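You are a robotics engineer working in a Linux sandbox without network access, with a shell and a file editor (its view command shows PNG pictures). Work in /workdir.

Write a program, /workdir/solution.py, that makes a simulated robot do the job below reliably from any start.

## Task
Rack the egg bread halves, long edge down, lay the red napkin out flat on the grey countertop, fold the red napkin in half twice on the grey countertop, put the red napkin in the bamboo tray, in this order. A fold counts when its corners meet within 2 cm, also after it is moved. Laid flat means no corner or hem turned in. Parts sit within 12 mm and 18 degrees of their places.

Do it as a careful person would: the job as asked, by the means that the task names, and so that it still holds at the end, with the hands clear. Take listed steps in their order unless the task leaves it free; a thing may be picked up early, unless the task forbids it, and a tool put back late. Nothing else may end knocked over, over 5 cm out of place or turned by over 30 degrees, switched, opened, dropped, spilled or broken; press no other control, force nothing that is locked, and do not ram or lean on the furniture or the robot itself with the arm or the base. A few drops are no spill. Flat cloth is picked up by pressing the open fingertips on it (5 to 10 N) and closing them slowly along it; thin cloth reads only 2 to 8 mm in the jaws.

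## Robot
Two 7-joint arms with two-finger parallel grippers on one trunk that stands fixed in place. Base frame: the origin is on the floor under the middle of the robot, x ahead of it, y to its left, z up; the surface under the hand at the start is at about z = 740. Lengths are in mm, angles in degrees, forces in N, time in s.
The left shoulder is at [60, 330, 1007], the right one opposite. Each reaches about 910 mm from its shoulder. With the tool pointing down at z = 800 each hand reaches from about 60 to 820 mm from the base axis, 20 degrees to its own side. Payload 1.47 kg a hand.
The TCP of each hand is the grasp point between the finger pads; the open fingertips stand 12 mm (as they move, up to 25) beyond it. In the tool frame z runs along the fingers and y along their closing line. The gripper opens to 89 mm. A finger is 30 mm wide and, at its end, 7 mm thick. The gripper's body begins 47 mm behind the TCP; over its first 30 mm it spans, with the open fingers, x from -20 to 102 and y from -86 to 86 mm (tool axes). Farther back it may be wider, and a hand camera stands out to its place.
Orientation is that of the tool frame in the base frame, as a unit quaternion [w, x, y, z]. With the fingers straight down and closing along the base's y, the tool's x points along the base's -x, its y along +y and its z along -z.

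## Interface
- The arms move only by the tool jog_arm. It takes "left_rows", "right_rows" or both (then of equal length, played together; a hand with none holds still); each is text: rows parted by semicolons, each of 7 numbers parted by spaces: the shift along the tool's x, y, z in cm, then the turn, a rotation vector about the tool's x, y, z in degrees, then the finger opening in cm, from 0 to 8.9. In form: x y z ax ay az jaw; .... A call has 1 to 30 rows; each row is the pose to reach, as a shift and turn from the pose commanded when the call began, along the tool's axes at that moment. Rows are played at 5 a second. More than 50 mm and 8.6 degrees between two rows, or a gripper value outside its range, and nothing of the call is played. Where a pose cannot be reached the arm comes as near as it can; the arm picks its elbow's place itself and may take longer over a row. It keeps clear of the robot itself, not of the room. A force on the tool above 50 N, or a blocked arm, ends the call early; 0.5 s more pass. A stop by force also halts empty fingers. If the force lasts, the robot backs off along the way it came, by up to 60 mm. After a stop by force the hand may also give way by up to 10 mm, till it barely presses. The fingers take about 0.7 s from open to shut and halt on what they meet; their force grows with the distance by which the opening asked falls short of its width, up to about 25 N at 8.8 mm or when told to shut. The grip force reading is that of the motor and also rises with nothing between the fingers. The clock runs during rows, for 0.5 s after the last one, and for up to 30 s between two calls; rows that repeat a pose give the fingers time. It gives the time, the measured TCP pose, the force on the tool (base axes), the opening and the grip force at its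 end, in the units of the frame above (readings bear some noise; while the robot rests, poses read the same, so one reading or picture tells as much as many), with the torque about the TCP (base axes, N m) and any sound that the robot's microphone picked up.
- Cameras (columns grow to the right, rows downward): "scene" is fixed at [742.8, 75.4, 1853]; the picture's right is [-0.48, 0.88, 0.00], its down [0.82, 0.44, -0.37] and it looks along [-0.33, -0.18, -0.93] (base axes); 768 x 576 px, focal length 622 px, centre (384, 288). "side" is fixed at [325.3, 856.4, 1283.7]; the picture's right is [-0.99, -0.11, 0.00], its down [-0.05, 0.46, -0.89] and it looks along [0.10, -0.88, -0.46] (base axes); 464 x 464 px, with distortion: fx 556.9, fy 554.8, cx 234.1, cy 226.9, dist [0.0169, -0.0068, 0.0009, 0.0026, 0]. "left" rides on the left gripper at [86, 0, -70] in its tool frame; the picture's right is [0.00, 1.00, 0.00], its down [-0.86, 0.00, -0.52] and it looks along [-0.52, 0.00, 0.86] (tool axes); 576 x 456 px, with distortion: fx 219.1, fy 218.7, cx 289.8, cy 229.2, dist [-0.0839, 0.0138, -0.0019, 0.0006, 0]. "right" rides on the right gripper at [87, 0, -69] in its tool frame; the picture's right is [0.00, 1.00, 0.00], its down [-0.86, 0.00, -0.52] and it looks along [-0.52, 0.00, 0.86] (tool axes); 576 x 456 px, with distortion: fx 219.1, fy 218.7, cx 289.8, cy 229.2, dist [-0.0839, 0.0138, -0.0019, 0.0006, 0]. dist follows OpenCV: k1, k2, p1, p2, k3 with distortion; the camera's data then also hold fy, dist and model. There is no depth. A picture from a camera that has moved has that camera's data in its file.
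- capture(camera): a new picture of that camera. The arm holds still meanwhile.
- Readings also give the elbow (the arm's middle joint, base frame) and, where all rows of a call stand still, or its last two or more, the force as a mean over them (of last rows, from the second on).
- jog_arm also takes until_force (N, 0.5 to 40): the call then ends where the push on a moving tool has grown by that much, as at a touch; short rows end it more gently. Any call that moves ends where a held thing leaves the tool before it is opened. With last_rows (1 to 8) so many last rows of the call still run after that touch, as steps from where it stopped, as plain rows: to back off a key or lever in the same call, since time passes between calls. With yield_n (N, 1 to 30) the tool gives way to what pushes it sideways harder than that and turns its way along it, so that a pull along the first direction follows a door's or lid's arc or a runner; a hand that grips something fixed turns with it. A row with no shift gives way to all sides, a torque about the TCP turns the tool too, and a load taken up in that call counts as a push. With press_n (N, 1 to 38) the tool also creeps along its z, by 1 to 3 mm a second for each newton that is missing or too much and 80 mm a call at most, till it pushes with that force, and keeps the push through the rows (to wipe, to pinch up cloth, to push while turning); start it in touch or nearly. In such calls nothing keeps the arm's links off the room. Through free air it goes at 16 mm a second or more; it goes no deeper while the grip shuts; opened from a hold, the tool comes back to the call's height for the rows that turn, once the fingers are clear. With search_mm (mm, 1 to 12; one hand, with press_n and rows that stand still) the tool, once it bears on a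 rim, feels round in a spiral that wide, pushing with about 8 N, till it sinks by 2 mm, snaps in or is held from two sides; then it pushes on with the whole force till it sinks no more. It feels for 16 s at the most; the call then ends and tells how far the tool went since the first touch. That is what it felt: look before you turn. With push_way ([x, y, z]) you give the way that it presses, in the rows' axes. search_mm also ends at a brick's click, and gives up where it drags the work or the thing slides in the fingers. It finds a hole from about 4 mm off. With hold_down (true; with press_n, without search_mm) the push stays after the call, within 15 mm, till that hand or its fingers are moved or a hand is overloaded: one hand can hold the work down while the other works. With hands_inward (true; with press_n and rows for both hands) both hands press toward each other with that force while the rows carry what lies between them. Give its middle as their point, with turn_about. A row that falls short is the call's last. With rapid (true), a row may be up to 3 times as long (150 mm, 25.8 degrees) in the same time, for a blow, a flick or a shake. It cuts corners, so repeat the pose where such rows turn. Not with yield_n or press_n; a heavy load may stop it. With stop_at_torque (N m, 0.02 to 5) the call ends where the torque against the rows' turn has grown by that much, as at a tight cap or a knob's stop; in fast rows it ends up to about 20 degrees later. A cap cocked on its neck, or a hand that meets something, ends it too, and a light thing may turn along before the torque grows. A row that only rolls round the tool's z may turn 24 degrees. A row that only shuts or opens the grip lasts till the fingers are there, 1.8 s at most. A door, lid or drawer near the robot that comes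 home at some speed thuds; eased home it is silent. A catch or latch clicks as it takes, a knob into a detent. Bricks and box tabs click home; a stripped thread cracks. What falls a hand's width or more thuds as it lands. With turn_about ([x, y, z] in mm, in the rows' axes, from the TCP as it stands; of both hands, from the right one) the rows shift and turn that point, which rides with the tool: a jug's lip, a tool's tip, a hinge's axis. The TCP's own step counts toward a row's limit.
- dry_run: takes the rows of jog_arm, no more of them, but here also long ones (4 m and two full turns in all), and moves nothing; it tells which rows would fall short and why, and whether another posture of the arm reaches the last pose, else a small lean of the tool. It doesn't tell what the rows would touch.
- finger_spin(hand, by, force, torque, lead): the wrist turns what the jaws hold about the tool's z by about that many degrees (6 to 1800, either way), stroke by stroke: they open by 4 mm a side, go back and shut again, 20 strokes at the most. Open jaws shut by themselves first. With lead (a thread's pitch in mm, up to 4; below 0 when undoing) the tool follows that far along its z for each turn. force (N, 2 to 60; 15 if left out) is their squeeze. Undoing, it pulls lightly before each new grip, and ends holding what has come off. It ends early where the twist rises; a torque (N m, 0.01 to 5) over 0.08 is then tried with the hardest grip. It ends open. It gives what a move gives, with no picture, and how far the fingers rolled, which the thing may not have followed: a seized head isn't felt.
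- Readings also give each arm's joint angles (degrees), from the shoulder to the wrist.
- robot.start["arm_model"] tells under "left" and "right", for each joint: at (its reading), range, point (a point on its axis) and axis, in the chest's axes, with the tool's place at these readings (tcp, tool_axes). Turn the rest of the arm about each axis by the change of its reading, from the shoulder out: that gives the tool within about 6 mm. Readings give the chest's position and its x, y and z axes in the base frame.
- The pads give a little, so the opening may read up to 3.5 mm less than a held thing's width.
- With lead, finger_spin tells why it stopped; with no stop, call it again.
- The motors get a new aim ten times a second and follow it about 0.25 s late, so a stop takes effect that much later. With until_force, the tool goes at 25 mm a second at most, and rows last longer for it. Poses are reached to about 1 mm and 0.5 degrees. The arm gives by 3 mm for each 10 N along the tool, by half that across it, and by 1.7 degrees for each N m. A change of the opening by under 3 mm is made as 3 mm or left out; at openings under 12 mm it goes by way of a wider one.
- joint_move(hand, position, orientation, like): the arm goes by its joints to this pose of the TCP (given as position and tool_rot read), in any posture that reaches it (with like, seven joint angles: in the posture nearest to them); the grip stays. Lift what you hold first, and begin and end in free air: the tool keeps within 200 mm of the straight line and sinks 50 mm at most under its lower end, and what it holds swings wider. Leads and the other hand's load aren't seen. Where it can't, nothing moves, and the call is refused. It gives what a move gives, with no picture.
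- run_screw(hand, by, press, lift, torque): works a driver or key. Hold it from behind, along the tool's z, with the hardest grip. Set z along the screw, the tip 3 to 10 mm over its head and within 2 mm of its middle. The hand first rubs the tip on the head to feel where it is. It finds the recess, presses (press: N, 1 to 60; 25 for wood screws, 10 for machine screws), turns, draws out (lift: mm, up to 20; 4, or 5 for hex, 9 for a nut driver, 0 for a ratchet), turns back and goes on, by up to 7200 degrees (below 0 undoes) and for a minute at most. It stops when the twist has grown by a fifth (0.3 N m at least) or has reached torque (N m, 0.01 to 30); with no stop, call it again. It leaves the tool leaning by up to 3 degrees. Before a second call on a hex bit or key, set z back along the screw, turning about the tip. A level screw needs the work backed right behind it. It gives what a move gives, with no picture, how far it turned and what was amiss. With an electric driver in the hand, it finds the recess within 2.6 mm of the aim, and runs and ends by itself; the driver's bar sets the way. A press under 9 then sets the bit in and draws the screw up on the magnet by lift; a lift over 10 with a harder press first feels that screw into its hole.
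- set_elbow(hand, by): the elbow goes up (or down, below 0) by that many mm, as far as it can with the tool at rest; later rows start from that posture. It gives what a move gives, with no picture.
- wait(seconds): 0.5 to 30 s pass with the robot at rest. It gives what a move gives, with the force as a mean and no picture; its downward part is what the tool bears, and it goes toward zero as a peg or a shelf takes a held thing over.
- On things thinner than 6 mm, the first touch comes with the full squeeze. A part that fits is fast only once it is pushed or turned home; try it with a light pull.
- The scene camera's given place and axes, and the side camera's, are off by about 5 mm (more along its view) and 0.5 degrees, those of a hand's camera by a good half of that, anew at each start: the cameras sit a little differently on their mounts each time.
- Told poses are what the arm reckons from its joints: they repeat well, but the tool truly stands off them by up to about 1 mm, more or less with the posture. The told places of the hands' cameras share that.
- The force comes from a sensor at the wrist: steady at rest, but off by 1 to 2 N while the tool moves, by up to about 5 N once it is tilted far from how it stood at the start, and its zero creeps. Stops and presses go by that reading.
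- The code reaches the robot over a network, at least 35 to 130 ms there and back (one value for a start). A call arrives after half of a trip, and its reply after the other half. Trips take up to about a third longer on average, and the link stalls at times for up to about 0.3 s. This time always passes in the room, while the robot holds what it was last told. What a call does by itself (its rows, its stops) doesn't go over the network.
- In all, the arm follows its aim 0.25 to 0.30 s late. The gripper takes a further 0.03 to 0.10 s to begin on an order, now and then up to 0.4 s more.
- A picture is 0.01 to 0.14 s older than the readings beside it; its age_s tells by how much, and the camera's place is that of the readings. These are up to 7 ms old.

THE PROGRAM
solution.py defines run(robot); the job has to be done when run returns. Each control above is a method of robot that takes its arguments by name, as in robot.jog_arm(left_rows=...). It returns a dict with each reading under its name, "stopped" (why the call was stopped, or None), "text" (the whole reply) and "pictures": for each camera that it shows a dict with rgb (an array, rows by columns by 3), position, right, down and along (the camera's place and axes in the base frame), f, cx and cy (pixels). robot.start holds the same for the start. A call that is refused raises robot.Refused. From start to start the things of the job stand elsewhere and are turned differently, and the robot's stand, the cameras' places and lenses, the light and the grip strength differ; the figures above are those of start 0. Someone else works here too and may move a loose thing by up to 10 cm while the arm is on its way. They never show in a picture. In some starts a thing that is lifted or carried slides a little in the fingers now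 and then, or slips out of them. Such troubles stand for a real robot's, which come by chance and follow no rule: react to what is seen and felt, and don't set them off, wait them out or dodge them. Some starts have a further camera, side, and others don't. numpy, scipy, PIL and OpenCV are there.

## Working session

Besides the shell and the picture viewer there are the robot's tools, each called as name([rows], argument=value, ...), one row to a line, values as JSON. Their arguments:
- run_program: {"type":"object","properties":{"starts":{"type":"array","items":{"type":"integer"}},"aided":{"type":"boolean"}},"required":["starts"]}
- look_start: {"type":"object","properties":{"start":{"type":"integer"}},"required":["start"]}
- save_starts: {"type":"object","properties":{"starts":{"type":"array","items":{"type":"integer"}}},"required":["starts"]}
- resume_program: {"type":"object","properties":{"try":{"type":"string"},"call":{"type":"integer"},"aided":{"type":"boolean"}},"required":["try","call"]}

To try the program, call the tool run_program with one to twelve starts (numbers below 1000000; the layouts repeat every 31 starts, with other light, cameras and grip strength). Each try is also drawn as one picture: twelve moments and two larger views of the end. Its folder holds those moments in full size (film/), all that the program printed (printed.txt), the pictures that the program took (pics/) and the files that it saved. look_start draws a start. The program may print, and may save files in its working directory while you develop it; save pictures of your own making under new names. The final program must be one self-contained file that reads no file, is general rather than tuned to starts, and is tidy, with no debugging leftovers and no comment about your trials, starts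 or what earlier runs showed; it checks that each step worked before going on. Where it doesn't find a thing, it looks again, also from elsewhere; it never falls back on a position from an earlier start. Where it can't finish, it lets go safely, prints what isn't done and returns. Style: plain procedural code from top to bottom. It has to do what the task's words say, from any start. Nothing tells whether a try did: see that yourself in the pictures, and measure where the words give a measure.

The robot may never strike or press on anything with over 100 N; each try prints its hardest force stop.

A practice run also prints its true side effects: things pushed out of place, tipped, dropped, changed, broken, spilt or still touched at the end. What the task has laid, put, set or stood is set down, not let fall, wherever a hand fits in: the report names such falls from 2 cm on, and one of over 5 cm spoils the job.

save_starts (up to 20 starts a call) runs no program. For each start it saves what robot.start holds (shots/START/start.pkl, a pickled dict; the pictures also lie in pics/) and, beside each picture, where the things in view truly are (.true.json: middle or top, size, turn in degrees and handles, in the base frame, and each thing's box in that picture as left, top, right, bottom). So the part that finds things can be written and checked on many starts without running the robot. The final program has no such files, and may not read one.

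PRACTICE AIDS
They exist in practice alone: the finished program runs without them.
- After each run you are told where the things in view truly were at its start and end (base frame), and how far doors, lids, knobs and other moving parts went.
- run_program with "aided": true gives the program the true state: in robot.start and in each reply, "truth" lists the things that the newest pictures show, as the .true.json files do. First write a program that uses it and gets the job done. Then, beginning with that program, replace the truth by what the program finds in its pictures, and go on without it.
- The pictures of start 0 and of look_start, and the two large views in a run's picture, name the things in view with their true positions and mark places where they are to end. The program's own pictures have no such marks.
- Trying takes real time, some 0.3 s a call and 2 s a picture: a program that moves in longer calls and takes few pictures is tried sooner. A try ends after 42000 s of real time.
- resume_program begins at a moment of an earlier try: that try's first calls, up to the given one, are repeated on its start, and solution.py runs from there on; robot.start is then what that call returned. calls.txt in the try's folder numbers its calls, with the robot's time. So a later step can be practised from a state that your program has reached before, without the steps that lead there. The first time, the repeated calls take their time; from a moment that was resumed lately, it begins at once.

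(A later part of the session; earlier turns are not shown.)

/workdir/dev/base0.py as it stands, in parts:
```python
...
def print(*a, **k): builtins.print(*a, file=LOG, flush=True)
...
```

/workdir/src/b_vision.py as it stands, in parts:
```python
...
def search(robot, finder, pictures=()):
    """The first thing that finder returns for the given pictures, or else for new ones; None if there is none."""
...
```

View /workdir/view/a.png

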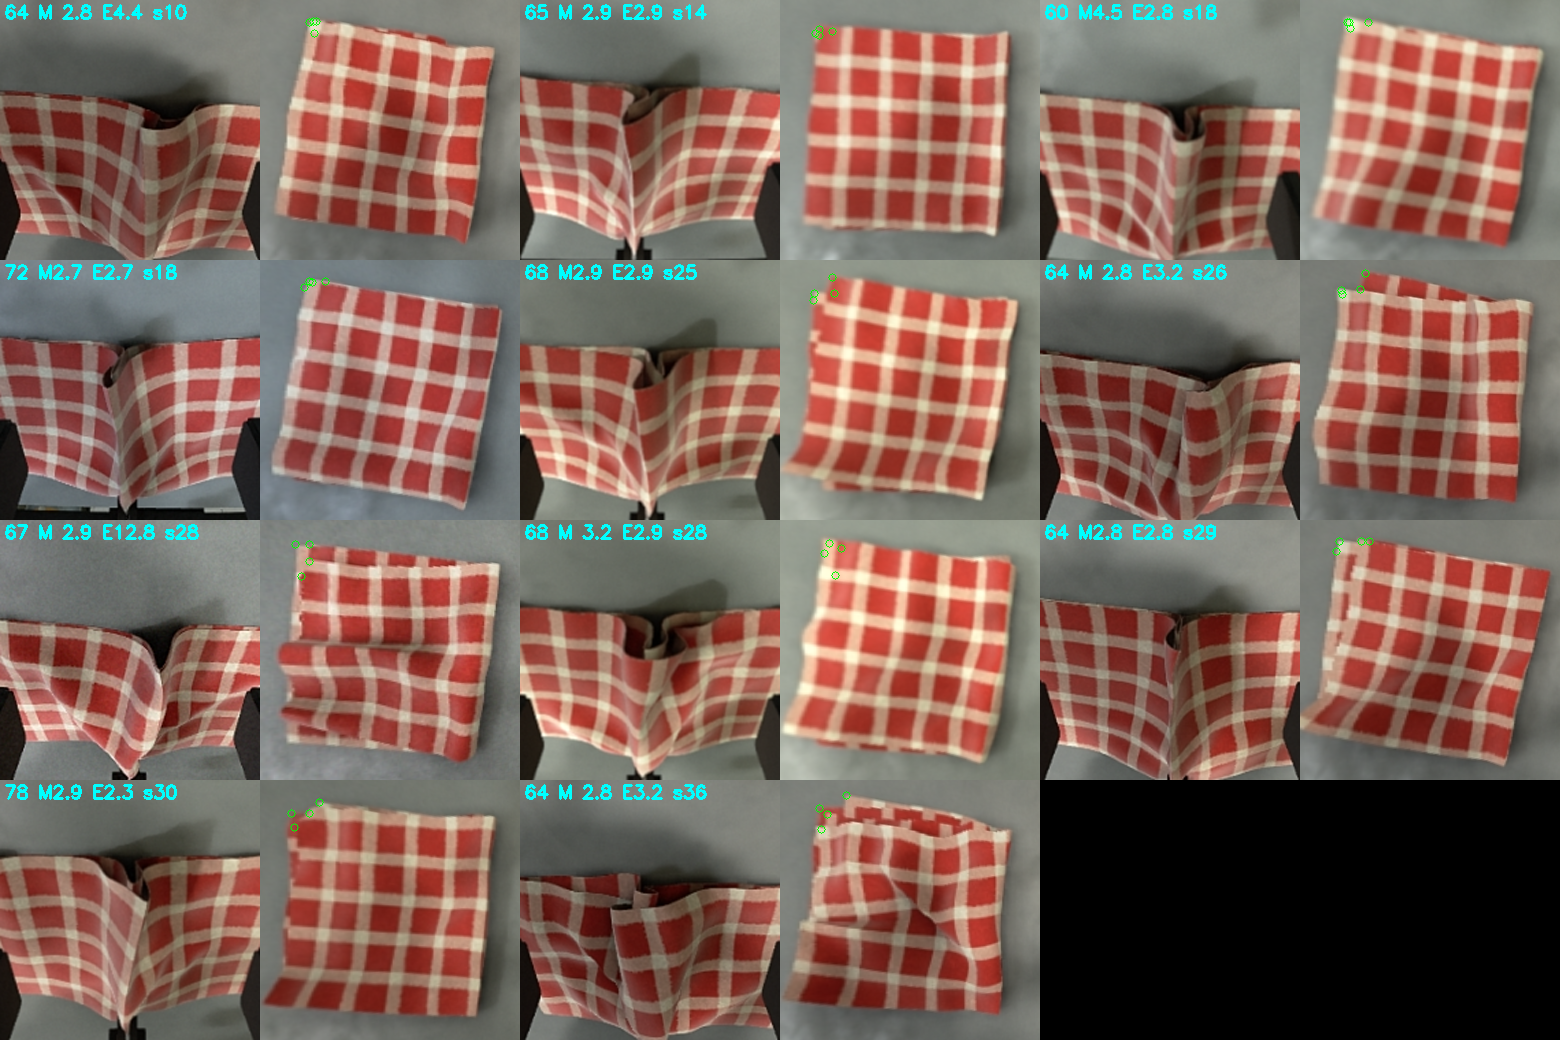

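```bash
cd /workdir; ls -lt dev | head -40 | awk '{print $6,$7,$8,$9,$5}' | tr '\n' ';'; echo; for f in e12 e13 e14 e15 e16; do echo "#### $f"; grep -nE "VAR|V *=|dict\(" dev/$f.py | cut -c1-330 | head -16; done
```

```text
    ;Dec 30 22:15 d5.py 6184;Dec 30 21:18 d4.py 5335;Dec 30 18:35 t1.py 853;Dec 30 17:34 d3.py 805;Dec 30 14:31 d2.py 398;Dec 30 14:19 d1.py 327;Dec 30 13:50 b2.py 434;Dec 30 12:31 b1.py 7132;Dec 30 11:07 e16.py 3845;Dec 30 10:53 e15.py 735;Dec 30 10:23 e14.py 2687;Dec 30 10:23 lib2.py 3958;Dec 30 10:23 lib1.py 4485;Dec 30 09:54 e13.py 3250;Dec 30 09:33 e12.py 3992;Dec 30 09:09 e11.py 5421;Dec 30 08:03 e10.py 4165;Dec 30 07:36 e9.py 5560;Dec 30 04:57 e8.py 2387;Dec 30 04:56 base0.py 9367;Dec 30 04:12 e7.py 1213;Dec 30 03:41 e6.py 682;Dec 30 03:17 e5.py 1654;Dec 30 03:10 e4.py 1303;Dec 30 03:01 e3.py 973;Dec 30 02:55 e2.py 814;Dec 30 02:44 e1.py 1139;
#### e12
#### e13
#### e14
#### e15
#### e16
```

```bash
cd /workdir; for r in 017 018 019 020 021 023; do echo "### $r"; for d in runs/${r}_start*; do echo -n "${d##*start}: "; cat $d/printed.txt | cut -c1-150 | tail -3 | tr '\n' '|' | cut -c1-260; echo; done; done 2>/dev/null | head -90
```

```text
### 017
0: FOLD2 0 [(8.4, 22.5, 8.0, 21.5)] [[384,233,771],[373,314,766],[382,261,787],[418,222,783]] spread 46 [[361,127,741],[360,135,743],[358,105,742],[401,1|

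124: FOLD2 4 [(4.1, 3.5, 4.1, 3.2)] [[497,186,800],[477,187,776],[502,194,798],[493,181,792]] spread 40 [[501,31,742],[482,58,741],[514,34,741],[498,37,742|

155: FOLD2 5 [(2.4, 27.9, 2.4, 27.6)] [[504,182,767],[507,202,769],[509,219,793],[502,172,787]] spread 44 [[504,66,741],[508,68,741],[516,44,743],[520,26,7|

186: FOLD2 6 0.0 [[559,-72,741],[560,260,741],[561,265,741],[559,-68,744]] spread 337 [[559,-72,741],[560,260,741],[561,265,741],[559,-68,744]]|

217: FOLD2 7 [(6.5, 4.7, 6.1, 3.4)] [[411,73,780],[559,246,741],[560,249,747],[414,55,789]] spread 166 [[437,140,745],[560,246,741],[562,249,747],[456,139,|

248: fold1 12 [[484,81,752],[423,249,753],[432,210,745],[479,94,742]]|FOLD2 8 [(0.0, 18.9, 0.0, 18.9), (2.0, 22.9, 2.0, 23.1)] exposed 3 spread 141 [[407,115,741],[375,-14,750],[353,-15,741],[361,112,741]]|

279: fold1 25 [[571,37,741],[387,315,741],[419,281,743],[589,109,741]]|FOLD2 9 [(0.0, 22.6, 0.0, 22.5), (1.6, 28.4, 1.6, 27.4)] exposed -31 spread 99 [[579,-25,753],[531,-52,741],[525,-37,741],[567,40,741]]|

31: FOLD2 1 [(3.6, 6.7, 3.6, 6.4)] [[426,268,777],[442,271,778],[438,278,785],[431,256,782]] spread 16 [[436,116,742],[451,116,742],[449,114,748],[441,104|

310: fold1 12 [[510,12,741],[422,260,765],[429,236,748],[511,19,742]]|FOLD2 10 [(1.6, 28.1, 1.6, 27.1), (3.2, 3.9, 2.9, 2.9)] exposed -1 spread 157 [[362,3,740],[438,-33,741],[473,-33,741],[316,-25,743]]|

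341: fold1 0 [[522,48,741],[361,230,751],[373,187,747],[520,93,741]]|FOLD2 11 [(3.2, 27.0, 3.2, 27.2)] exposed -4 spread 73 [[590,160,741],[542,180,741],[520,180,741],[568,164,745]]|

62: FOLD2 2 [(1.9, 28.2, 1.9, 27.7)] [[435,185,780],[390,244,764],[418,256,807],[456,223,804]] spread 129 [[435,77,748],[366,127,741],[377,92,746],[475,59|

93: FOLD2 3 [(14.4, 26.4, 14.4, 26.3)] [[484,177,775],[480,180,757],[474,185,757],[482,166,791]] spread 47 [[491,54,741],[488,74,741],[483,77,741],[485,30|

### 018
0: fold1 0 [[556,-71,741],[559,259,741],[561,262,741],[558,-68,744]]|FOLD2 0 [(4.0, 7.8, 4.0, 7.8)] [[408,274,790],[442,265,783],[465,261,798],[418,254,799]] spread 74 [[391,108,745],[431,94,741],[465,105,741],[407,95,7|

124: fold1 12 [[559,-68,741],[558,263,741],[560,264,746],[559,-67,745]]|FOLD2 4 [4.3, 0.0] [[407,102,741],[409,159,741],[411,158,741],[407,101,741]] spread 105 [[409,24,741],[416,109,741],[413,106,742],[387,8,741]]|

155: fold1 12 [[558,-73,741],[559,259,741],[560,263,741],[558,-71,744]]|FOLD2 5 [2.4, 0.0] [[413,109,741],[393,161,741],[399,156,741],[416,109,741]] spread 61 [[425,98,741],[412,113,744],[372,108,752],[429,89,741]]|

186: fold1 8 [[559,-73,741],[561,258,741],[564,263,741],[559,-69,744]]|FOLD2 6 [4.7, 3.1] [[503,182,769],[503,185,770],[507,188,773],[518,168,792]] spread 34 [[505,67,741],[502,70,741],[506,69,742],[519,40,741]]|

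217: fold1 0 [[559,-65,741],[542,266,741],[577,258,741],[558,-73,744]]|FOLD2 7 [4.4, 12.7] [[392,126,741],[397,208,741],[520,186,784],[501,185,771]] spread 167 [[387,117,741],[366,113,741],[523,57,744],[518,65,748]]|

248: fold1 0 [[559,-72,741],[556,260,741],[559,262,742],[560,-68,744]]|FOLD2 8 [2.8, 3.1] [[540,-63,741],[538,250,741],[539,251,742],[541,-59,744]][[523,151,786],[521,151,786],[539,171,812],[524,146,808]] spread 31 [[535,|

279: fold1 0 [[559,-68,741],[542,264,741],[576,250,743],[556,-79,743]]|FOLD2 9 [2.0, 2.8] [[520,-41,741],[487,238,741],[523,231,743],[513,-49,743]][[531,160,823],[538,159,812],[534,188,831],[508,143,825]] spread 47 [[537,|

31: fold1 0 [[557,-74,741],[558,258,741],[592,242,741],[553,-86,744]]|FOLD2 1 [(6.3, 8.1, 3.3, 21.5)] [[409,241,811],[381,255,787],[431,255,824],[415,231,819]] spread 82 [[399,83,741],[377,112,741],[443,74,755],[419,41,7|

310: fold1 0 [[558,-66,741],[542,265,741],[576,253,741],[554,-78,744]]|FOLD2 10 [0.0, 3.2] [[564,-70,741],[522,257,741],[558,250,741],[559,-82,743]][[557,173,807],[522,170,788],[560,184,820],[538,163,791]] spread 58 [[566|

341: EXC Trouble('not flat') [('run', 234), ('main', 322), ('flat0', 277)]|

62: fold1 0 [[557,-75,741],[559,258,741],[561,260,741],[559,-69,744]]|FOLD2 2 [(6.7, 4.0, 2.9, 27.1)] [[404,245,803],[458,270,816],[450,277,820],[424,226,815]] spread 74 [[407,85,743],[478,68,741],[478,65,742],[425,53,74|

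93: fold1 0 [[558,-73,741],[559,261,741],[560,264,741],[559,-67,744]]|FOLD2 3 [(4.8, 5.5, 4.3, 3.8)] [[394,248,776],[432,257,796],[443,269,806],[417,215,804]] spread 68 [[371,109,743],[402,97,741],[416,93,741],[422,64,74|

### 019
0: fold1 [[560,-69,741],[559,263,741],[558,265,742],[560,-67,744]]|FOLD2 0 [2.8, 4.0, 19.4] [[561,-29,741],[551,234,741],[550,232,742],[560,-23,744]][[509,158,782],[518,161,786],[500,163,789],[496,146,790]] spread 33 |

124: fold1 [[559,-64,741],[560,267,741],[561,265,742],[559,-60,745]]|FOLD2 4 [4.3, 4.9] [[552,-44,741],[549,247,741],[554,238,741],[556,-25,744]][[515,171,766],[514,172,766],[517,190,784],[518,159,788]] spread 28 [[521,|

155: fold1 [[558,-75,741],[560,258,741],[561,262,741],[560,-68,744]]|FOLD2 5 [4.3, 2.7, 27.4] [[557,-39,741],[556,230,741],[559,224,741],[558,-32,744]][[503,181,774],[501,183,773],[495,188,781],[499,168,783]] spread 16 |

186: fold1 [[558,-66,741],[557,266,741],[557,263,741],[558,-63,744]]|FOLD2 6 [2.8, 2.8, 22.1] [[520,-42,741],[544,238,741],[542,226,742],[517,-30,746]][[488,182,759],[497,183,759],[496,191,772],[476,173,767]] spread 19 |

217: fold1 [[557,-72,741],[558,259,741],[560,267,741],[556,-69,744]]|FOLD2 7 [6.1, 2.9, 26.9] [[540,-44,741],[537,234,741],[534,235,741],[541,-27,742]][[501,192,762],[500,201,762],[506,223,775],[504,184,782]] spread 33 |

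248: fold1 [[558,-71,741],[558,260,741],[558,266,741],[559,-67,744]]|FOLD2 8 [2.8, 2.8, 19.5] [[515,-59,741],[526,247,741],[521,245,742],[517,-55,745]][[444,163,741],[460,202,741],[464,185,744],[453,156,741]] spread 94 |

279: fold1 [[559,-71,741],[561,261,741],[561,264,741],[561,-65,744]]|FOLD2 9 [4.0, 2.8] [[516,-41,741],[535,240,741],[534,236,742],[519,-34,744]][[475,180,758],[502,194,767],[503,195,772],[478,171,771]] spread 29 [[485,|

31: fold1 [[559,-71,741],[559,260,741],[559,268,741],[559,-67,744]]|FOLD2 1 [4.5, 5.1, 3.8] [[555,-35,741],[552,233,741],[555,229,741],[555,-27,744]][[515,173,776],[517,174,777],[515,186,785],[517,163,788]] spread 19 [|

310: fold1 [[555,-73,741],[560,260,741],[559,267,747],[558,-61,747]]|FOLD2 10 [0.8, 0.0] [[542,-64,741],[553,268,741],[552,275,746],[545,-52,748]] spread 339 [[542,-64,741],[553,268,741],[552,275,746],[546,-50,747]]|

341: fold1 [[560,-72,741],[559,260,741],[560,265,741],[559,-69,744]]|FOLD2 11 [0.0, 0.0] [[560,-72,741],[559,260,741],[560,265,741],[559,-69,744]] spread 337 [[560,-72,741],[559,260,741],[560,265,741],[559,-69,744]]|

62: fold1 [[561,-71,741],[561,262,741],[560,259,742],[560,-68,744]]|FOLD2 2 [5.3, 2.9] [[559,-44,741],[550,242,741],[558,221,742],[560,-36,744]][[501,166,768],[500,166,767],[513,178,792],[500,163,787]] spread 38 [[522,|

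93: fold1 [[559,-69,741],[557,263,741],[557,263,742],[559,-67,745]]|FOLD2 3 [1.9, 2.9, 27.3] [[531,-52,741],[536,243,741],[539,229,741],[537,-35,743]][[493,144,769],[492,145,769],[484,152,790],[488,141,792]] spread 37 |

### 020
0: EXC Trouble('not flat') [('run', 234), ('main', 363), ('flat0', 279)]|

124: fold1 [[559,-69,741],[560,263,741],[562,267,744],[560,-66,745]]|FOLD2 4 [4.3, 3.2, 3.0] [[532,-22,741],[534,214,741],[537,213,746],[533,-19,745]][[491,198,763],[493,200,762],[492,213,770],[493,187,769]] spread 11 [|MOVED 26 [3.2, 3.2] [[511,69,742],[510,71,742

155: fold1 [[559,-72,741],[559,262,741],[559,267,741],[560,-67,744]]|FOLD2 5 [2.7, 2.7, 28.5] [[540,-26,741],[539,221,741],[537,217,743],[541,-23,744]][[505,206,777],[502,208,775],[494,208,778],[511,191,783]] spread 13 |MOVED 34 [6.8, 5.9] [[508,73,742],[507,76,742

186: fold1 [[558,-71,741],[560,262,741],[560,266,741],[559,-66,744]]|FOLD2 6 [6.8, 2.8, 21.9] [[522,-20,741],[539,205,741],[534,196,742],[524,-10,744]][[488,192,771],[514,196,790],[487,197,791],[494,171,788]] spread 26 |MOVED 18 [4.0, 3.7] [[500,56,741],[522,40,741

217: fold1 [[559,-69,741],[561,263,741],[563,265,742],[560,-63,745]]|FOLD2 7 [7.6, 2.5, 26.8] [[545,-44,741],[534,246,741],[537,213,743],[545,-14,746]][[525,199,745],[519,201,744],[497,204,771],[519,184,777]] spread 37 |MOVED 26 [1.5, 1.5] [[539,88,741],[534,91,741

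248: fold1 [[558,-72,741],[561,261,741],[559,264,741],[559,-68,745]]|FOLD2 8 [2.8, 3.9, 2.6] [[540,-28,741],[543,220,741],[538,218,742],[541,-24,746]][[513,188,780],[514,189,779],[509,192,784],[511,177,786]] spread 13 [|MOVED 34 [6.7, 6.4] [[519,64,742],[519,65,743

279: fold1 [[560,-72,741],[560,259,741],[560,264,741],[560,-69,743]]|FOLD2 9 [1.6, 2.0] [[416,-8,741],[547,230,741],[547,233,741],[562,76,839]] spread 215 [[426,54,741],[547,228,741],[547,232,741],[566,202,745]]|
```

```bash
cd /workdir; for f in e11 e12 e13; do echo "#### $f"; sed -n '/def fold2/,/^def main/p' dev/$f.py | cut -c1-220 | head -48; done | head -120
```

```text
#### e11
#### e12
#### e13
```

```bash
cd /workdir; cat dev/e12.py | cut -c1-200; echo; cat dev/e13.py | cut -c1-200 | head -60
```

```text
def main(robot):
    k = START // 31 % 12; R = 'right'; L = 'left'
    flat0(robot); info = ''; a = None
    fold1(robot, 90, 0)
    move(robot, {L: at((420, 300), 900, lean=(0, 0)), R: at((470, 100), 900, 0, (0, 0), 84)})
    cap(robot, R); C = ncorners(); y0 = C[:, 1].mean(); xb = C[:, 0].mean(); x0 = xb - 164
    say('fold1', nap())
    d = np.array([0, -1.]); Z = np.zeros(2)
    if k < 6:
        s, w, hover, zm, lean = [(130, 70, 3, 800, 8), (110, 70, 3, 800, 14), (130, 50, -3, 800, 8), (130, 60, 5, 815, 8), (140, 40, -5, 800, 8), (110, 60, 5, 790, 25)][k]
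        repose(robot, L, [x0 - 20, y0 + 60, 900], -150)
        move(robot, {R: at((xb + 30, y0), 850, 0, (8, 0)), L: at((x0, y0), 850, -180, (0, 0))})
        a = pinchr(robot, {L: (np.array([x0 + 18, y0]), -180, 50, Z)})
        move(robot, {L: at(z=zm, lean=(-lean, 0))}, step=15, hold=1)
        lr = np.array([8. if k != 1 else 14, 0]); P = np.array([x0 + s, y0])
        if hover > 0: a += clamp(robot, R, P, 0, w, hover, lr)
        else: a += pinchl(robot, {R: (P, 0, w, lr)}, over=60, press=-hover)
        cap(robot, R); info = nap()
        gap = length((position(L) - position(R))[:2]); mid = (position(L) + position(R)) / 2
        move(robot, {R: at(z=position(L)[2] - 8)}, step=15)
        move(robot, {L: at(z=900), R: at(z=892)}, step=22)
        cap(robot, 'side')
        info += lay2x(robot, np.array([430, -90.]), d, gap, apart=8 if gap > 105 else 14)
        move(robot, {L: at((300, 300), 950, -90, (0, 0))})
    elif k < 10:
        repose(robot, L, [300, 560, 950], 0)
        w0, up, down, s, w, hover = [(60, 800, 780, 82, 60, 3), (84, 790, 790, 82, 70, 3), (60, 800, 780, 70, 60, 8), (84, 790, 790, 82, 50, -3)][k - 6]
        a = pinchr(robot, {R: (np.array([x0 + 18, y0]), 0, w0, Z)})
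        move(robot, {R: [at(z=up), at(z=down), at(jaw=30), at(jaw=30), at(jaw=30), at(z=840)]}, step=15)
        P = np.array([x0 + s, y0])
        if hover > 0: a += clamp(robot, R, P, 0, w, hover)
        else: a += pinchl(robot, {R: (P, 0, w, Z)}, over=60, press=-hover)
        cap(robot, R); info = nap(); end = np.array([P[0] - 40, -70])
        move(robot, {R: [at(z=870), reach(R, end - 260 * d, 930)]}, step=22, hold=2)
        cap(robot, 'side'); cap(robot, R); info += nap()
        follow(robot, R, [(-215, 890, 0), (-130, 868, 0), (-25, 785, 22), (0, 777, 22)], end, d)
        cap(robot, 'side')
        dwell(robot, [R], 2, jaw=26)
        move(robot, {R: reach(R, end + 45 * d, 820, lean=here(R)[4:6])}, step=15)
    else:
        repose(robot, L, [x0 - 20, y0 + 100, 900], -150)
        ye = y0 + 165 - (32 if k == 10 else 17); yl, yr = (-180, 0) if k == 10 else (-90, 90)
        if k == 10:
            move(robot, {R: at((xb, ye), 850, yr, (0, 0)), L: at((x0, ye), 850, yl, (-12, 0))})
            a = pinchl(robot, {L: (np.array([x0 + 14, ye]), yl, 60, np.array([-12., 0])), R: (np.array([xb - 16, ye]), yr, 60, Z)})
        else:
            move(robot, {R: at((xb, ye), 850, 45, (0, 0)), L: at((x0, ye), 850, -180, (-12, 0))})
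            a = pinchl(robot, {L: (np.array([x0 + 14, ye - 5]), -180, 40, np.array([-12., 0])), R: (np.array([xb - 20, ye - 3]), -45, 50, Z)})
        cap(robot, R); cap(robot, L)
        P = {h: position(h) for h in HANDS}
        arc = lambda h, ts: [at((P[h][0], y0 + 140 * math.cos(t)), 772 + 120 * math.sin(t)) for t in ts]
        ts = np.linspace(0, 3.1, 13)[1:]
        move(robot, {h: arc(h, ts[:6]) for h in HANDS}); cap(robot, 'side'); cap(robot, R); info = nap()
        move(robot, {h: arc(h, ts[6:]) for h in HANDS}); cap(robot, 'side')
        dwell(robot, HANDS, 2, jaw=26)
        move(robot, {h: at(position(h)[:2] + [0, -25], 830) for h in HANDS}, step=15)
        move(robot, {L: at((300, 300), 950, -90, (0, 0))})
    cap(robot, 'side'); c = np.array(TRUTH['red napkin']['centre'][:2])
    move(robot, {R: at(c + [10, 0], 900, 0, (0, 0), 84)})
    cap(robot, 'side'); cap(robot, R)
    say('FOLD2', k, a, info, 'spread', spread(), nap())

def main(robot):
    k = START // 31 % 12; R = 'right'; L = 'left'
    flat0(robot); info = ''; a = None
    fold1(robot, 90, 0)
    move(robot, {L: at((420, 300), 900, lean=(0, 0)), R: at((470, 100), 900, 0, (0, 0), 84)})
    cap(robot, R); C = ncorners(); y0 = C[:, 1].mean(); xb = C[:, 0].mean(); x0 = xb - 164
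    say('fold1', nap())
    d = np.array([0, -1.]); Z = np.zeros(2)
    repose(robot, L, [x0 - 20, y0 + 60, 900], -150)
    if k < 9:
        zm, lean, s, hover, w, wm = [(800, 25, 85, 5, 60, 50), (800, 25, 85, 15, 60, 50), (815, 25, 85, 25, 60, 50), (815, 35, 90, 15, 70, 50), (830, 25, 85, 35, 60, 50), (790, 35, 85, 8, 60, 50),
            (800, 25, 85, 15, 60, 70), (800, 25, 75, 18, 50, 40), (785, 25, 85, 8, 50, 70)][k]
        move(robot, {R: at((xb + 30, y0), 850, 0, (8, 0)), L: at((x0, y0), 850, -180, (0, 0))})
        a = pinchr(robot, {L: (np.array([x0 + 14, y0]), -180, wm, Z)})
        move(robot, {L: at(z=zm, lean=(-lean, 0))}, step=15, hold=1)
        cap(robot, 'side')
        a += clamp(robot, R, np.array([x0 + s, y0]), 0, w, hover, np.array([6., 0]))
        cap(robot, R); cap(robot, 'side'); info = nap()
        dwell(robot, [L], 2, jaw=30)
        move(robot, {L: [at(position(L)[:2] - [45, 0], zm + 35), at((330, 100), 900, lean=(0, 0))]}, step=25)
        repose(robot, L, [230, 480, 950], 0)
        info += lay1(robot, R, np.array([x0 + 50, -70]), d)
    else:
        ye = y0 - 165; u = -d; ll = np.array([-10., 0])
        move(robot, {R: at((xb, ye), 850, 0, (0, 0)), L: at((x0, ye), 850, -180, ll)})
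        if k == 9: a = pinchl(robot, {L: (np.array([x0 + 14, ye + 36]), -180, 50, ll), R: (np.array([xb - 14, ye + 36]), 0, 50, Z)})
        else:
            din = 30 if k == 10 else 44
            a = edge(robot, {L: (np.array([x0 + 14, ye]), u, -180, din, 10, ll), R: (np.array([xb - 16, ye]), u, 0, din, 10, Z)})
        cap(robot, R); cap(robot, L)
        P = {h: position(h) for h in HANDS}; r = y0 - P[R][1]
        ts = np.linspace(0, 3.1, 13)[1:]
        arc = lambda h, ts: [reach(h, (P[h][0], y0 - r * math.cos(t)), 772 + 105 * math.sin(t), lean=np.array([0, 8 * t]) + (ll if h == L else 0)) for t in ts]
        move(robot, {h: arc(h, ts[:6]) for h in HANDS}); cap(robot, 'side'); cap(robot, R); info = nap()
        move(robot, {h: arc(h, ts[6:]) for h in HANDS}); cap(robot, 'side')
        dwell(robot, HANDS, 2, jaw=26)
        move(robot, {h: at(position(h)[:2] + [0, 25], 830) for h in HANDS}, step=15)
        move(robot, {L: at((300, 300), 950, -90, (0, 0))}); repose(robot, L, [230, 480, 950], 0)
    cap(robot, 'side'); c = np.array(TRUTH['red napkin']['centre'][:2])
    move(robot, {R: reach(R, c + [10, 0], 900, 0, (0, 0), 84)})
    cap(robot, R)
    say('FOLD2', k, a, info, 'spread', spread(), nap())
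    if spread() > 60 or k >= 9: return
    C = ncorners(); c = np.array(TRUTH['red napkin']['centre'][:2]); yf = C[:2, 1].mean() - 163
    din = (18, 26, 34)[k % 3]
    a = edge(robot, {R: (np.array([C[:, 0].mean() - 82, yf]), -d, 0, din, 14, Z)}); cap(robot, R); info = nap()
    info += lay1(robot, R, np.array([c[0], -70]), d, 925)
    move(robot, {R: reach(R, c + [10, 0], 900, 0, (0, 0), 84)}); cap(robot, R)
    say('MOVED', din, a, info, 'spread', spread(), nap())
```

```bash
cd /workdir; for r in 020 021 023; do echo "### $r"; for d in runs/${r}_start*; do grep FOLD2 $d/printed.txt | sed -E 's/\[\[.*\]\] spread/ spread/; s/\[\[.*//' | cut -c1-90; done | sort -k2 -n | tr '\n' ';'; echo; done; sed -n 1,40p dev/e14.py | cut -c1-220; grep -n "s, \|hover\|zm" dev/e16.py dev/lib2.py | cut -c1-240 | head -20
```

```text
### 020
FOLD2 1 [2.1, 2.7, 4.1]  spread 29 ;FOLD2 2 [1.9, 7.2, 3.3]  spread 40 ;FOLD2 3 [3.6, 2.4, 27.9]  spread 24 ;FOLD2 4 [4.3, 3.2, 3.0]  spread 11 ;FOLD2 5 [2.7, 2.7, 28.5]  spread 13 ;FOLD2 6 [6.8, 2.8, 21.9]  spread 26 ;FOLD2 7 [7.6, 2.5, 26.8]  spread 37 ;FOLD2 8 [2.8, 3.9, 2.6]  spread 13 ;FOLD2 9 [1.6, 2.0]  spread 215 ;FOLD2 10 [0.0, 0.0, 0.0, 0.0]  spread 336 ;
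### 021
FOLD2 0 [5.2, 2.8, 24.9]  spread 32 ;FOLD2 1 [1.5, 2.4, 22.0]  spread 39 ;FOLD2 2 [4.3, 2.9, 26.8]  spread 33 ;FOLD2 3 [3.1, 4.1, 3.3]  spread 38 ;FOLD2 4 [4.1, 3.2, 3.3]  spread 25 ;FOLD2 5 [3.2, 2.7, 28.5]  spread 54 ;FOLD2 6 [11.5, 9.3, 21.2]  spread 39 ;FOLD2 7 [3.6, 2.9, 26.9]  spread 40 ;FOLD2 8 [3.6, 3.1, 22.9]  spread 28 ;FOLD2 9 [4.0, 2.8, 23.2]  spread 30 ;FOLD2 10 [3.6, 2.9, 27.9]  spread 25 ;FOLD2 11 [4.0, 2.9, 25.7]  spread 35 ;
### 023
FOLD2 0 [1.6, 2.8, 17.1]  spread 33 ;FOLD2 1 [2.7, 2.7, 22.0]  spread 19 ;FOLD2 2 [2.9, 3.1, 28.3]  spread 10 ;FOLD2 3 [2.9, 2.9, 19.1]  spread 36 ;FOLD2 4 [2.0, 2.3, 27.8]  spread 41 ;FOLD2 5 [2.7, 2.7, 27.3]  spread 21 ;FOLD2 6 [3.1, 2.8, 19.8]  spread 13 ;FOLD2 7 [2.1, 2.9, 26.8]  spread 59 ;FOLD2 8 [2.0, 2.5, 22.7]  spread 37 ;FOLD2 9 [2.8, 3.6, 28.5]  spread 13 ;FOLD2 10 [2.0, 12.0, 26.9]  spread 113 ;FOLD2 11 [2.9, 2.9, 21.2]  spread 21 ;
def main(robot):
    k = START // 31 % 12; R = 'right'; L = 'left'
    flat0(robot); info = ''; a = None
    fold1(robot, 90, 0)
    move(robot, {L: at((420, 300), 900, lean=(0, 0)), R: at((470, 100), 900, 0, (0, 0), 84)})
    cap(robot, R); C = ncorners(); y0 = C[:, 1].mean(); xb = C[:, 0].mean(); x0 = xb - 164
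    say('fold1', nap())
    d = np.array([0, -1.]); Z = np.zeros(2)
    repose(robot, L, [x0 - 20, y0 + 60, 900], -150)
    wm, zm, lean, s, hover, w = [(60, 830, 20, 85, 35, 60), (70, 825, 20, 85, 35, 60), (70, 810, 20, 85, 25, 60), (70, 785, 20, 85, 8, 50), (84, 790, 17, 85, 12, 50), (84, 812, 17, 85, 28, 56)][k // 2]
    move(robot, {R: at((xb + 30, y0), 850, 0, (8, 0)), L: at((x0, y0), 850, -180, (0, 0))})
    a = pinchr(robot, {L: (np.array([x0 + 14, y0]), -180, wm, Z)})
    move(robot, {L: at(z=zm, lean=(-lean, 0))}, step=15, hold=1)
    cap(robot, 'side')
    a += clamp(robot, R, np.array([x0 + s, y0]), 0, w, hover, np.array([8., 0]))
    cap(robot, R); cap(robot, 'side'); info = nap()
    dwell(robot, [L], 2, jaw=30)
    move(robot, {L: [at(position(L)[:2] - [45, 0], zm + 35), at((330, 100), 900, lean=(0, 0))]}, step=25)
    repose(robot, L, [130, 560, 950], 40)
    info += lay1(robot, R, np.array([x0 + 50, -50]), d)
    cap(robot, 'side'); c = np.array(TRUTH['red napkin']['centre'][:2])
    move(robot, {R: reach(R, c + [10, 0], 900, 0, (0, 0), 84)})
    cap(robot, R)
    say('FOLD2', k, a, info, 'spread', spread(), nap())
    if spread() > 60: return
    Q = np.array(TRUTH['red napkin']['corners'])[:, :2]; K = ncorners()[:, :2].mean(0)
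    M = max(Q, key=lambda q: length(q - K)); E = min(Q, key=lambda q: q[1] - q[0]); dg = unit(heading(K - M)); al = unit(heading(E - M)); nr = unit(heading(al) + 90)
    t = k % 6; go = d
    if t < 2: a = pinchl(robot, {R: (M + dg * (22, 30)[t], heading(dg), (60, 70)[t], Z)}, press=6); go = -dg
    elif t < 4: a = pinchl(robot, {R: ((M + E) / 2 + nr * (8, 14)[t - 2], heading(nr), (40, 50)[t - 2], Z)}, press=6)
    elif t == 4: a = edge(robot, {R: ((M + E) / 2, nr, heading(al), 14, 14, Z)})
    else: a = edge(robot, {R: (M, dg, heading(dg) - 90, 30, 10, Z)}); go = -dg
    cap(robot, R); info = nap(); P = position(R)[:2]
    move(robot, {R: [at(P + go * 10, 812), at(P + go * 60, 812)]}, step=15); cap(robot, 'side'); info += nap()
    move(robot, {R: [at(P + go * 85, 774)]}, step=15)
    dwell(robot, [R], 2, jaw=26)
    move(robot, {R: [at(P + go * 100, 820)]}, step=15)
    c = np.array(TRUTH['red napkin']['centre'][:2]) + go * 30
    move(robot, {R: reach(R, c + [10, 0], 900, 0, (0, 0), 84)}); cap(robot, R)
    say('MOVED', t, a, info, 'spread', spread(), nap(), TRUTH['red napkin']['top_z'])
dev/e16.py:11:    wm, zm, lean, drag = [(50, 800, 15, 35), (44, 790, 15, 35), (50, 795, 20, 25)][k // 2 % 3]
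dev/e16.py:15:    move(robot, {L: at(position(L)[:2] - u * drag, zm, lean=-u * lean), R: at((x0 + 150, y0), 850)}, step=10, hold=1)
dev/e16.py:26:        W = lambda h, s, z, t: at(end + d * s + X * sg[h] * gap / 2, z + dz[h] * (z - 770) / 160, yw[h], d * t + X * ln[h])
dev/e16.py:29:        move(robot, {h: [W(h, s, z, t) for s, z, t in [(-215, 890, 0), (-130, 868, 0), (-25, 785, 20), (0, 778, 20)]] for h in HANDS}, step=22)
dev/e16.py:35:        move(robot, {L: [at(position(L)[:2] - [45, 0], zm + 35), at((330, 100), 900, lean=(0, 0))]}, step=25)
dev/lib2.py:1:def follow(robot, h, pts, end, d, side=(0, 0), **kw):
dev/lib2.py:2:    return move(robot, {h: [reach(h, end + d * s, z, lean=d * t + side) for s, z, t in pts]}, step=22, **kw)
dev/lib2.py:3:def pinchl(robot, spots, press=7, over=25):
dev/lib2.py:8:    dwell(robot, spots, 3, press_n=press)
dev/lib2.py:16:    W = lambda h, s, z, t: at(end + d * s + u * sg[h] * gap / 2, z, KEEP, d * t + u * sg[h] * apart)
dev/lib2.py:19:    move(robot, {h: [W(h, s, z, t) for s, z, t in [(-run + 45, top - 40, 0), (-run + 110, top - 60, 5), (-25, 780, 22), (0, 775, 22)]] for h in HANDS}, step=22)
dev/lib2.py:25:def clamp(robot, h, p, yaw, w, hover, lean=(0, 0), over=60):
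dev/lib2.py:26:    c = math.cos(math.radians(length(lean))); z = TABLE + hover + 15 * math.sin(math.radians(length(lean)))
dev/lib2.py:33:def pinchr(robot, spots, **kw):
dev/lib2.py:34:    a = pinchl(robot, spots, **kw)
dev/lib2.py:39:def edge(robot, spots, press=6):
dev/lib2.py:46:    dwell(robot, spots, 3, press_n=press)
dev/lib2.py:51:    play(robot, rows, press_n=press)
```

```bash
cd /workdir; python3 - <<'E'
import glob,re,numpy as np
for r in ('020','021','023'):
    rows=[]
    for d in glob.glob(f'runs/{r}_start*'):
        for l in open(d+'/printed.txt'):
            if l.startswith('FOLD2'):
                A=[np.array(eval(m)) for m in re.findall(r'\[\[.*?\]\]',l)]
                k=int(l.split()[1]); C=A[-1]; s=int(re.search(r'spread (\d+)',l).group(1))
                if s<60:
                    B=A[0]
                    rows.append((k,s,re.search(r'\[.*?\]',l).group(0),'w',int(B[1,1]-B[0,1]),int(B[2,1]-B[3,1]),(C[:,:2]-C[:,:2].mean(0)).round().astype(int).tolist()))
    for x in sorted(rows): print(r,*x)
E
sed -n 1,45p dev/e16.py | cut -c1-200
```

```text
020 1 29 [2.1, 2.7, 4.1] w 309 280 [[3, 6], [7, 10], [-6, 0], [-3, -16]]
020 2 40 [1.9, 7.2, 3.3] w 247 240 [[2, 4], [-8, 11], [-10, 6], [18, -20]]
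020 3 24 [3.6, 2.4, 27.9] w 221 206 [[2, 4], [-4, 9], [-1, 1], [2, -14]]
020 4 11 [4.3, 3.2, 3.0] w 236 232 [[0, 2], [-1, 4], [1, 0], [0, -6]]
020 5 13 [2.7, 2.7, 28.5] w 247 240 [[0, 2], [0, 4], [-4, 2], [2, -8]]
020 6 26 [6.8, 2.8, 21.9] w 225 206 [[-6, 12], [17, -1], [-7, 0], [-3, -12]]
020 7 37 [7.6, 2.5, 26.8] w 290 227 [[10, 12], [5, 16], [-15, -6], [1, -22]]
020 8 13 [2.8, 3.9, 2.6] w 248 242 [[1, 2], [1, 4], [-3, 2], [2, -8]]
021 0 32 [5.2, 2.8, 24.9] w 232 221 [[14, -7], [-5, 13], [-10, 4], [0, -9]]
021 1 39 [1.5, 2.4, 22.0] w 282 243 [[8, 8], [13, 14], [-10, -8], [-12, -16]]
021 2 33 [4.3, 2.9, 26.8] w 213 191 [[-10, 18], [15, -4], [-4, -6], [0, -10]]
021 3 38 [3.1, 4.1, 3.3] w 194 181 [[-4, 16], [10, 4], [2, 4], [-6, -22]]
021 4 25 [4.1, 3.2, 3.3] w 221 205 [[2, 9], [10, -2], [-15, 0], [2, -8]]
021 5 54 [3.2, 2.7, 28.5] w 232 218 [[-23, 21], [23, -7], [10, -3], [-11, -10]]
021 6 39 [11.5, 9.3, 21.2] w 314 281 [[-8, 19], [1, -3], [22, -5], [-15, -11]]
021 7 40 [3.6, 2.9, 26.9] w 274 242 [[-16, 20], [16, -4], [2, -6], [-4, -10]]
021 8 28 [3.6, 3.1, 22.9] w 247 231 [[-3, 6], [3, 10], [-2, 1], [2, -18]]
021 9 30 [4.0, 2.8, 23.2] w 249 238 [[-7, 16], [13, -5], [-7, 2], [0, -13]]
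021 10 25 [3.6, 2.9, 27.9] w 234 215 [[2, 8], [6, 8], [-14, 0], [6, -16]]
021 11 35 [4.0, 2.9, 25.7] w 240 217 [[-1, 14], [14, 0], [-21, -1], [9, -14]]
023 0 33 [1.6, 2.8, 17.1] w 293 277 [[16, -10], [-10, -15], [-2, 17], [-4, 7]]
023 1 19 [2.7, 2.7, 22.0] w 262 263 [[2, 2], [-1, 5], [-3, 6], [3, -12]]
023 2 10 [2.9, 3.1, 28.3] w 265 262 [[1, -3], [-1, -3], [1, 7], [-1, 0]]
023 3 36 [2.9, 2.9, 19.1] w 282 277 [[-2, 10], [-4, 12], [-2, -1], [8, -22]]
023 4 41 [2.0, 2.3, 27.8] w 308 295 [[4, -15], [-4, -14], [6, 26], [-6, 4]]
023 5 21 [2.7, 2.7, 27.3] w 280 276 [[0, 6], [0, 6], [-4, 4], [5, -14]]
023 6 13 [3.1, 2.8, 19.8] w 263 263 [[6, -2], [-2, -4], [-4, 6], [0, 0]]
023 7 59 [2.1, 2.9, 26.8] w 307 300 [[0, -3], [-16, 32], [10, -7], [7, -22]]
023 8 37 [2.0, 2.5, 22.7] w 309 304 [[-2, -15], [-5, -10], [7, 21], [-1, 3]]
023 9 13 [2.8, 3.6, 28.5] w 264 263 [[0, 2], [2, 2], [0, 5], [0, -8]]
023 11 21 [2.9, 2.9, 21.2] w 277 272 [[0, 6], [0, 8], [-4, 0], [4, -14]]
def main(robot):
    k = START // 31 % 12; R = 'right'; L = 'left'
    flat0(robot); info = ''; a = None
    fold1(robot, 90, 0)
    move(robot, {L: at((420, 300), 900, lean=(0, 0)), R: at((470, 100), 900, 0, (0, 0), 84)})
    cap(robot, R); C = ncorners(); xb = C[:, 0].mean(); x0 = xb - 164
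    phi = heading(C[1] + C[2] - C[0] - C[3]) - 90; u = unit(phi); M = C[:, :2].mean(0) - u * 164; y0 = M[1]
    say('fold1', nap())
    Z = np.zeros(2); d = np.array([0, -1. if k % 2 else 1.])
    repose(robot, L, [x0 - 20, y0 + 60, 900], -150)
    wm, zm, lean, drag = [(50, 800, 15, 35), (44, 790, 15, 35), (50, 795, 20, 25)][k // 2 % 3]
    two = k >= 6; s = 120 if two else 88
    move(robot, {R: at((xb + 30, y0), 850, 0, (8, 0)), L: at((x0, y0), 850, -180, (0, 0))})
    a = pinchr(robot, {L: (M + u * 17, phi - 180, wm, Z)})
    move(robot, {L: at(position(L)[:2] - u * drag, zm, lean=-u * lean), R: at((x0 + 150, y0), 850)}, step=10, hold=1)
    cap(robot, 'side'); cap(robot, R); C = ncorners()[:, :2]; info = nap()
    G = position(L)[:2]; phi = heading(C.mean(0) - G); u = unit(phi)
    a += clamp(robot, R, G + u * (s - 12), phi, 44, 6, u * (4 if two else 10), over=50)
    cap(robot, R); cap(robot, 'side'); info += nap()
    end = np.array([x0 + 50, -50 if d[1] < 0 else 190])
    if two:
        gap = length(position(L) - position(R)); drop = math.degrees(math.asin((position(L)[2] - position(R)[2]) / gap))
        ln = {L: -lean - drop * .6, R: 4 - drop * .6}; sg = {L: -1, R: 1}; dz = {L: gap * math.sin(math.radians(drop * .4)), R: 0}; gap *= math.cos(math.radians(drop * .4))
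        yw = {L: -180, R: 0}; X = np.array([1., 0]); mid = (position(L) + position(R))[:2] / 2
        move(robot, {h: at(mid + u * sg[h] * gap / 2, 860 + dz[h], lean=u * ln[h]) for h in HANDS}, step=20)
        W = lambda h, s, z, t: at(end + d * s + X * sg[h] * gap / 2, z + dz[h] * (z - 770) / 160, yw[h], d * t + X * ln[h])
        move(robot, {h: W(h, -260, 930, 0) for h in HANDS}, step=22, turn=5, hold=1)
        cap(robot, 'side'); cap(robot, R); info += nap()
        move(robot, {h: [W(h, s, z, t) for s, z, t in [(-215, 890, 0), (-130, 868, 0), (-25, 785, 20), (0, 778, 20)]] for h in HANDS}, step=22)
        cap(robot, 'side'); dwell(robot, HANDS, 2, jaw=26)
        move(robot, {h: W(h, 45, 825, 20) for h in HANDS}, step=15)
        move(robot, {L: at((300, 300), 950, -90, (0, 0))}); repose(robot, L, [130, 560, 950], 40)
    else:
        dwell(robot, [L], 2, jaw=26)
        move(robot, {L: [at(position(L)[:2] - [45, 0], zm + 35), at((330, 100), 900, lean=(0, 0))]}, step=25)
        repose(robot, L, [130, 560, 950], 40)
        move(robot, {R: at(z=800, yaw=0, lean=(0, 0))}, step=15)
        info += lay1(robot, R, end, d)
    cap(robot, 'side'); c = np.array(TRUTH['red napkin']['centre'][:2])
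    move(robot, {R: reach(R, c + [10, 0], 900, 0, (0, 0), 84)})
    cap(robot, R)
    say('FOLD2', k, a, info, 'spread', spread(), nap())
    if spread() > 40: return
    Q = np.array(TRUTH['red napkin']['corners'])[:, :2]; K = ncorners()[:, :2].mean(0)
    M = max(Q, key=lambda q: length(q - K)); E = max(Q, key=lambda q: q @ d + q[0]); al = unit(heading(E - M)); nr = unit(heading(al) - 90 * d[1]); go = d
```

```bash
cd /workdir; grep -n -B22 -A1 "TRAY \[ -9" runs/033_start66/log.txt | cut -c1-215; grep -h "^hang" runs/033_*/log.txt; grep -B12 "SHORT of start" runs/033_start68/log.txt | cut -c1-230 | tail -8; sed -n '190,194p' runs/033_start64/calls.txt | cut -c1-150
```

```text
239-221 2697s t=406.8 take_edge jog  |r [474,-99,825] y-3 l-0,-0 F[-0.5,0.5,0.4] j29.5/0.2 q7=32
240-222 2699s t=None take_edge cap camera=right nap [[563,71,743],[566,69,743],[572,55,747],[562,60,741]] 0.27
241-223 2707s t=408.1 take_edge jog  |r [475,-98,771] y-3 l-0,-0 F[-0.6,0.8,0.5] j29.5/0.0 q7=32
242-224 2725s t=409.4 take_edge jog press_n=6 |r [475,-98,768] y-3 l-0,-0 F[-1.3,-0.3,4.4] j29.5/0.2 q7=32 T[0.05,0.05,-0.0]
243-225 2840s t=416.8 take_edge jog press_n=6 |r [477,-86,771] y-3 l-0,-0 F[0.1,-0.5,6.2] j6.5/7.9 q7=33 T[-0.02,0.06,0.02]
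244-226 2867s t=418.4 take_edge jog  |r [476,-86,772] y-3 l-0,-0 F[0.2,0.4,2.5] j5.2/5.0 q7=34
245-227 2951s t=424.4 squeeze jog  |r [476,-86,772] y-3 l-0,-0 F[0.1,0.6,2.5] j5.2/4.8 q7=34
246-##   edge 5.2 [-2.  3.] 0.6
247-228 3009s t=427.4 put_in_tray jog  |r [475,-66,989] y-3 l0,0 F[0.1,-0.1,-0.2] j1.5/27.7 q7=36
248-229 3111s t=432.8 put_in_tray jog  |r [407,-345,990] y91 l12,0 F[0.1,0.1,0.0] j1.5/28.0 q7=-88
249-230 3114s t=None put_in_tray cap camera=right nap [[401,-320,778],[399,-319,780],[353,-370,798],[411,-319,785]] 0.1
250-  tray [ 438. -414.] 0 0.93
251-231 3158s t=435.9 put_in_tray jog  |r [289,-415,935] y91 l22,0 F[-0.5,0.7,0.3] j1.5/28.0 q7=-92
252-232 3160s t=None put_in_tray cap camera=scene nap [[289,-377,741],[285,-374,741],[226,-448,748],[298,-383,741]] 0.11
253-233 3225s t=441.2 put_in_tray jog  |r [518,-415,783] y90 l20,0 F[-0.4,0.3,0.8] j1.5/27.8 q7=-108
254-234 3239s t=442.5 put_in_tray jog  |r [518,-415,783] y90 l20,0 F[-0.6,0.2,0.4] j25.5/0.0 q7=-108
255-235 3249s t=445.1 put_in_tray jog  |r [438,-394,929] y90 l-0,0 F[-0.2,-0.2,0.1] j25.5/0.2 q7=-93
256-236 3253s t=446.3 view_tray jog  |r [439,-394,930] y90 l-0,0 F[-0.2,0.7,-0.1] j88.5/0.1 q7=-93
257-237 3257s t=447.7 view_tray joi hand=right |r [439,-394,930] y90 l-0,0 F[-0.2,0.2,0.0] j88.5/0.1 q7=-100
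258-238 3259s t=None view_tray cap camera=right nap [[336,-373,751],[335,-378,751],[349,-448,783],[339,-374,750]] 0.24
259-  tray [ 438. -412.] 1 0.71
260-hang [[-149, 38, -4], [-153, 41, -4], [-213, -33, 3], [-140, 32, -4]]
261:## TRAY [ -9. -23.] 182 169 11 0.85 true 83 [[-101,40,6],[-102,35,6],[-89,-35,38],[-98,39,5]] [ -8. -19.] 783.0
262-239 3261s t=None lookouts cap camera=scene nap [[336,-373,751],[335,-378,751],[349,-448,783],[339,-374,750]] 0.24
hang [[-165, 75, 17], [-127, 66, 14], [-136, 57, 7], [-167, 66, 20]]
hang [[-190, 36, 4], [-158, 37, -4], [-167, 36, -4], [-172, 14, -4]]
hang [[-139, 49, 5], [-151, 48, 5], [-147, 53, 14], [-121, 54, 9]]
hang [[-149, 38, -4], [-153, 41, -4], [-213, -33, 3], [-140, 32, -4]]
hang [[-152, 54, 7], [-167, 70, 13], [-165, 70, 16], [-131, 62, 9]]
hang [[-154, 59, 4], [-128, 57, 4], [-126, 61, 9], [-155, 56, 8]]
hang [[33, 175, 57], [52, 172, 60], [56, 193, 61], [28, 185, 59]]
hang [[-146, 80, 13], [-146, 69, 9], [-163, 75, 14], [-164, 71, 14]]
hang [[-158, 60, 8], [-164, 62, 11], [-141, 81, 15], [-141, 64, 5]]
hang [[-138, 84, 14], [-173, 64, 17], [-174, 71, 3], [-147, 71, 8]]
hang [[-136, 72, 11], [-146, 59, 4], [-150, 69, 11], [-162, 64, 11]]
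hang [[-141, 51, 3], [-154, 50, 4], [-149, 60, 13], [-128, 54, 6]]
494 6518s t=903.7 take_edge jog  |r [474,-88,768] y-6 l-0,0 F[0.1,0.9,0.7] j3.6/24.2 q7=37
##   edge 3.6 [-5. -1.] 0.55
495 6557s t=906.9 put_in_tray jog  |r [476,-68,990] y-6 l-0,0 F[0.2,1.4,-0.7] j3.6/24.6 q7=38
496 6598s t=910.9 put_in_tray jog  |r [348,-231,989] y63 l9,-0 F[-0.1,1.2,-0.6] j3.6/24.6 q7=-44 STOP stopped in row 18 (right hand): the arm was blocked (forearm on something outside); the co
497 6600s t=None put_in_tray cap camera=right nap [[366,-185,805],[385,-188,808],[390,-168,809],[360,-176,807]] 0.07
  tray [ 330. -366.] 3 0.67
498 6625s t=913.1 put_in_tray jog  |r [342,-234,986] y65 l9,0 F[0.0,1.2,-0.7] j3.6/24.5 q7=-47 STOP stopped in row 2 (right hand): the arm was blocked (forearm on something outside); the com
##   SHORT of start [161.5176022  138.04483004  51.3       ] stopped in row 2 (right hand): the arm was blocked (forearm on something outside); the commanded pose is now the measured one
190 335.2 s jog_arm
191 336.8 s jog_arm
192 339.0 s jog_arm
193 339.1 s capture
194 340.2 s jog_arm
```

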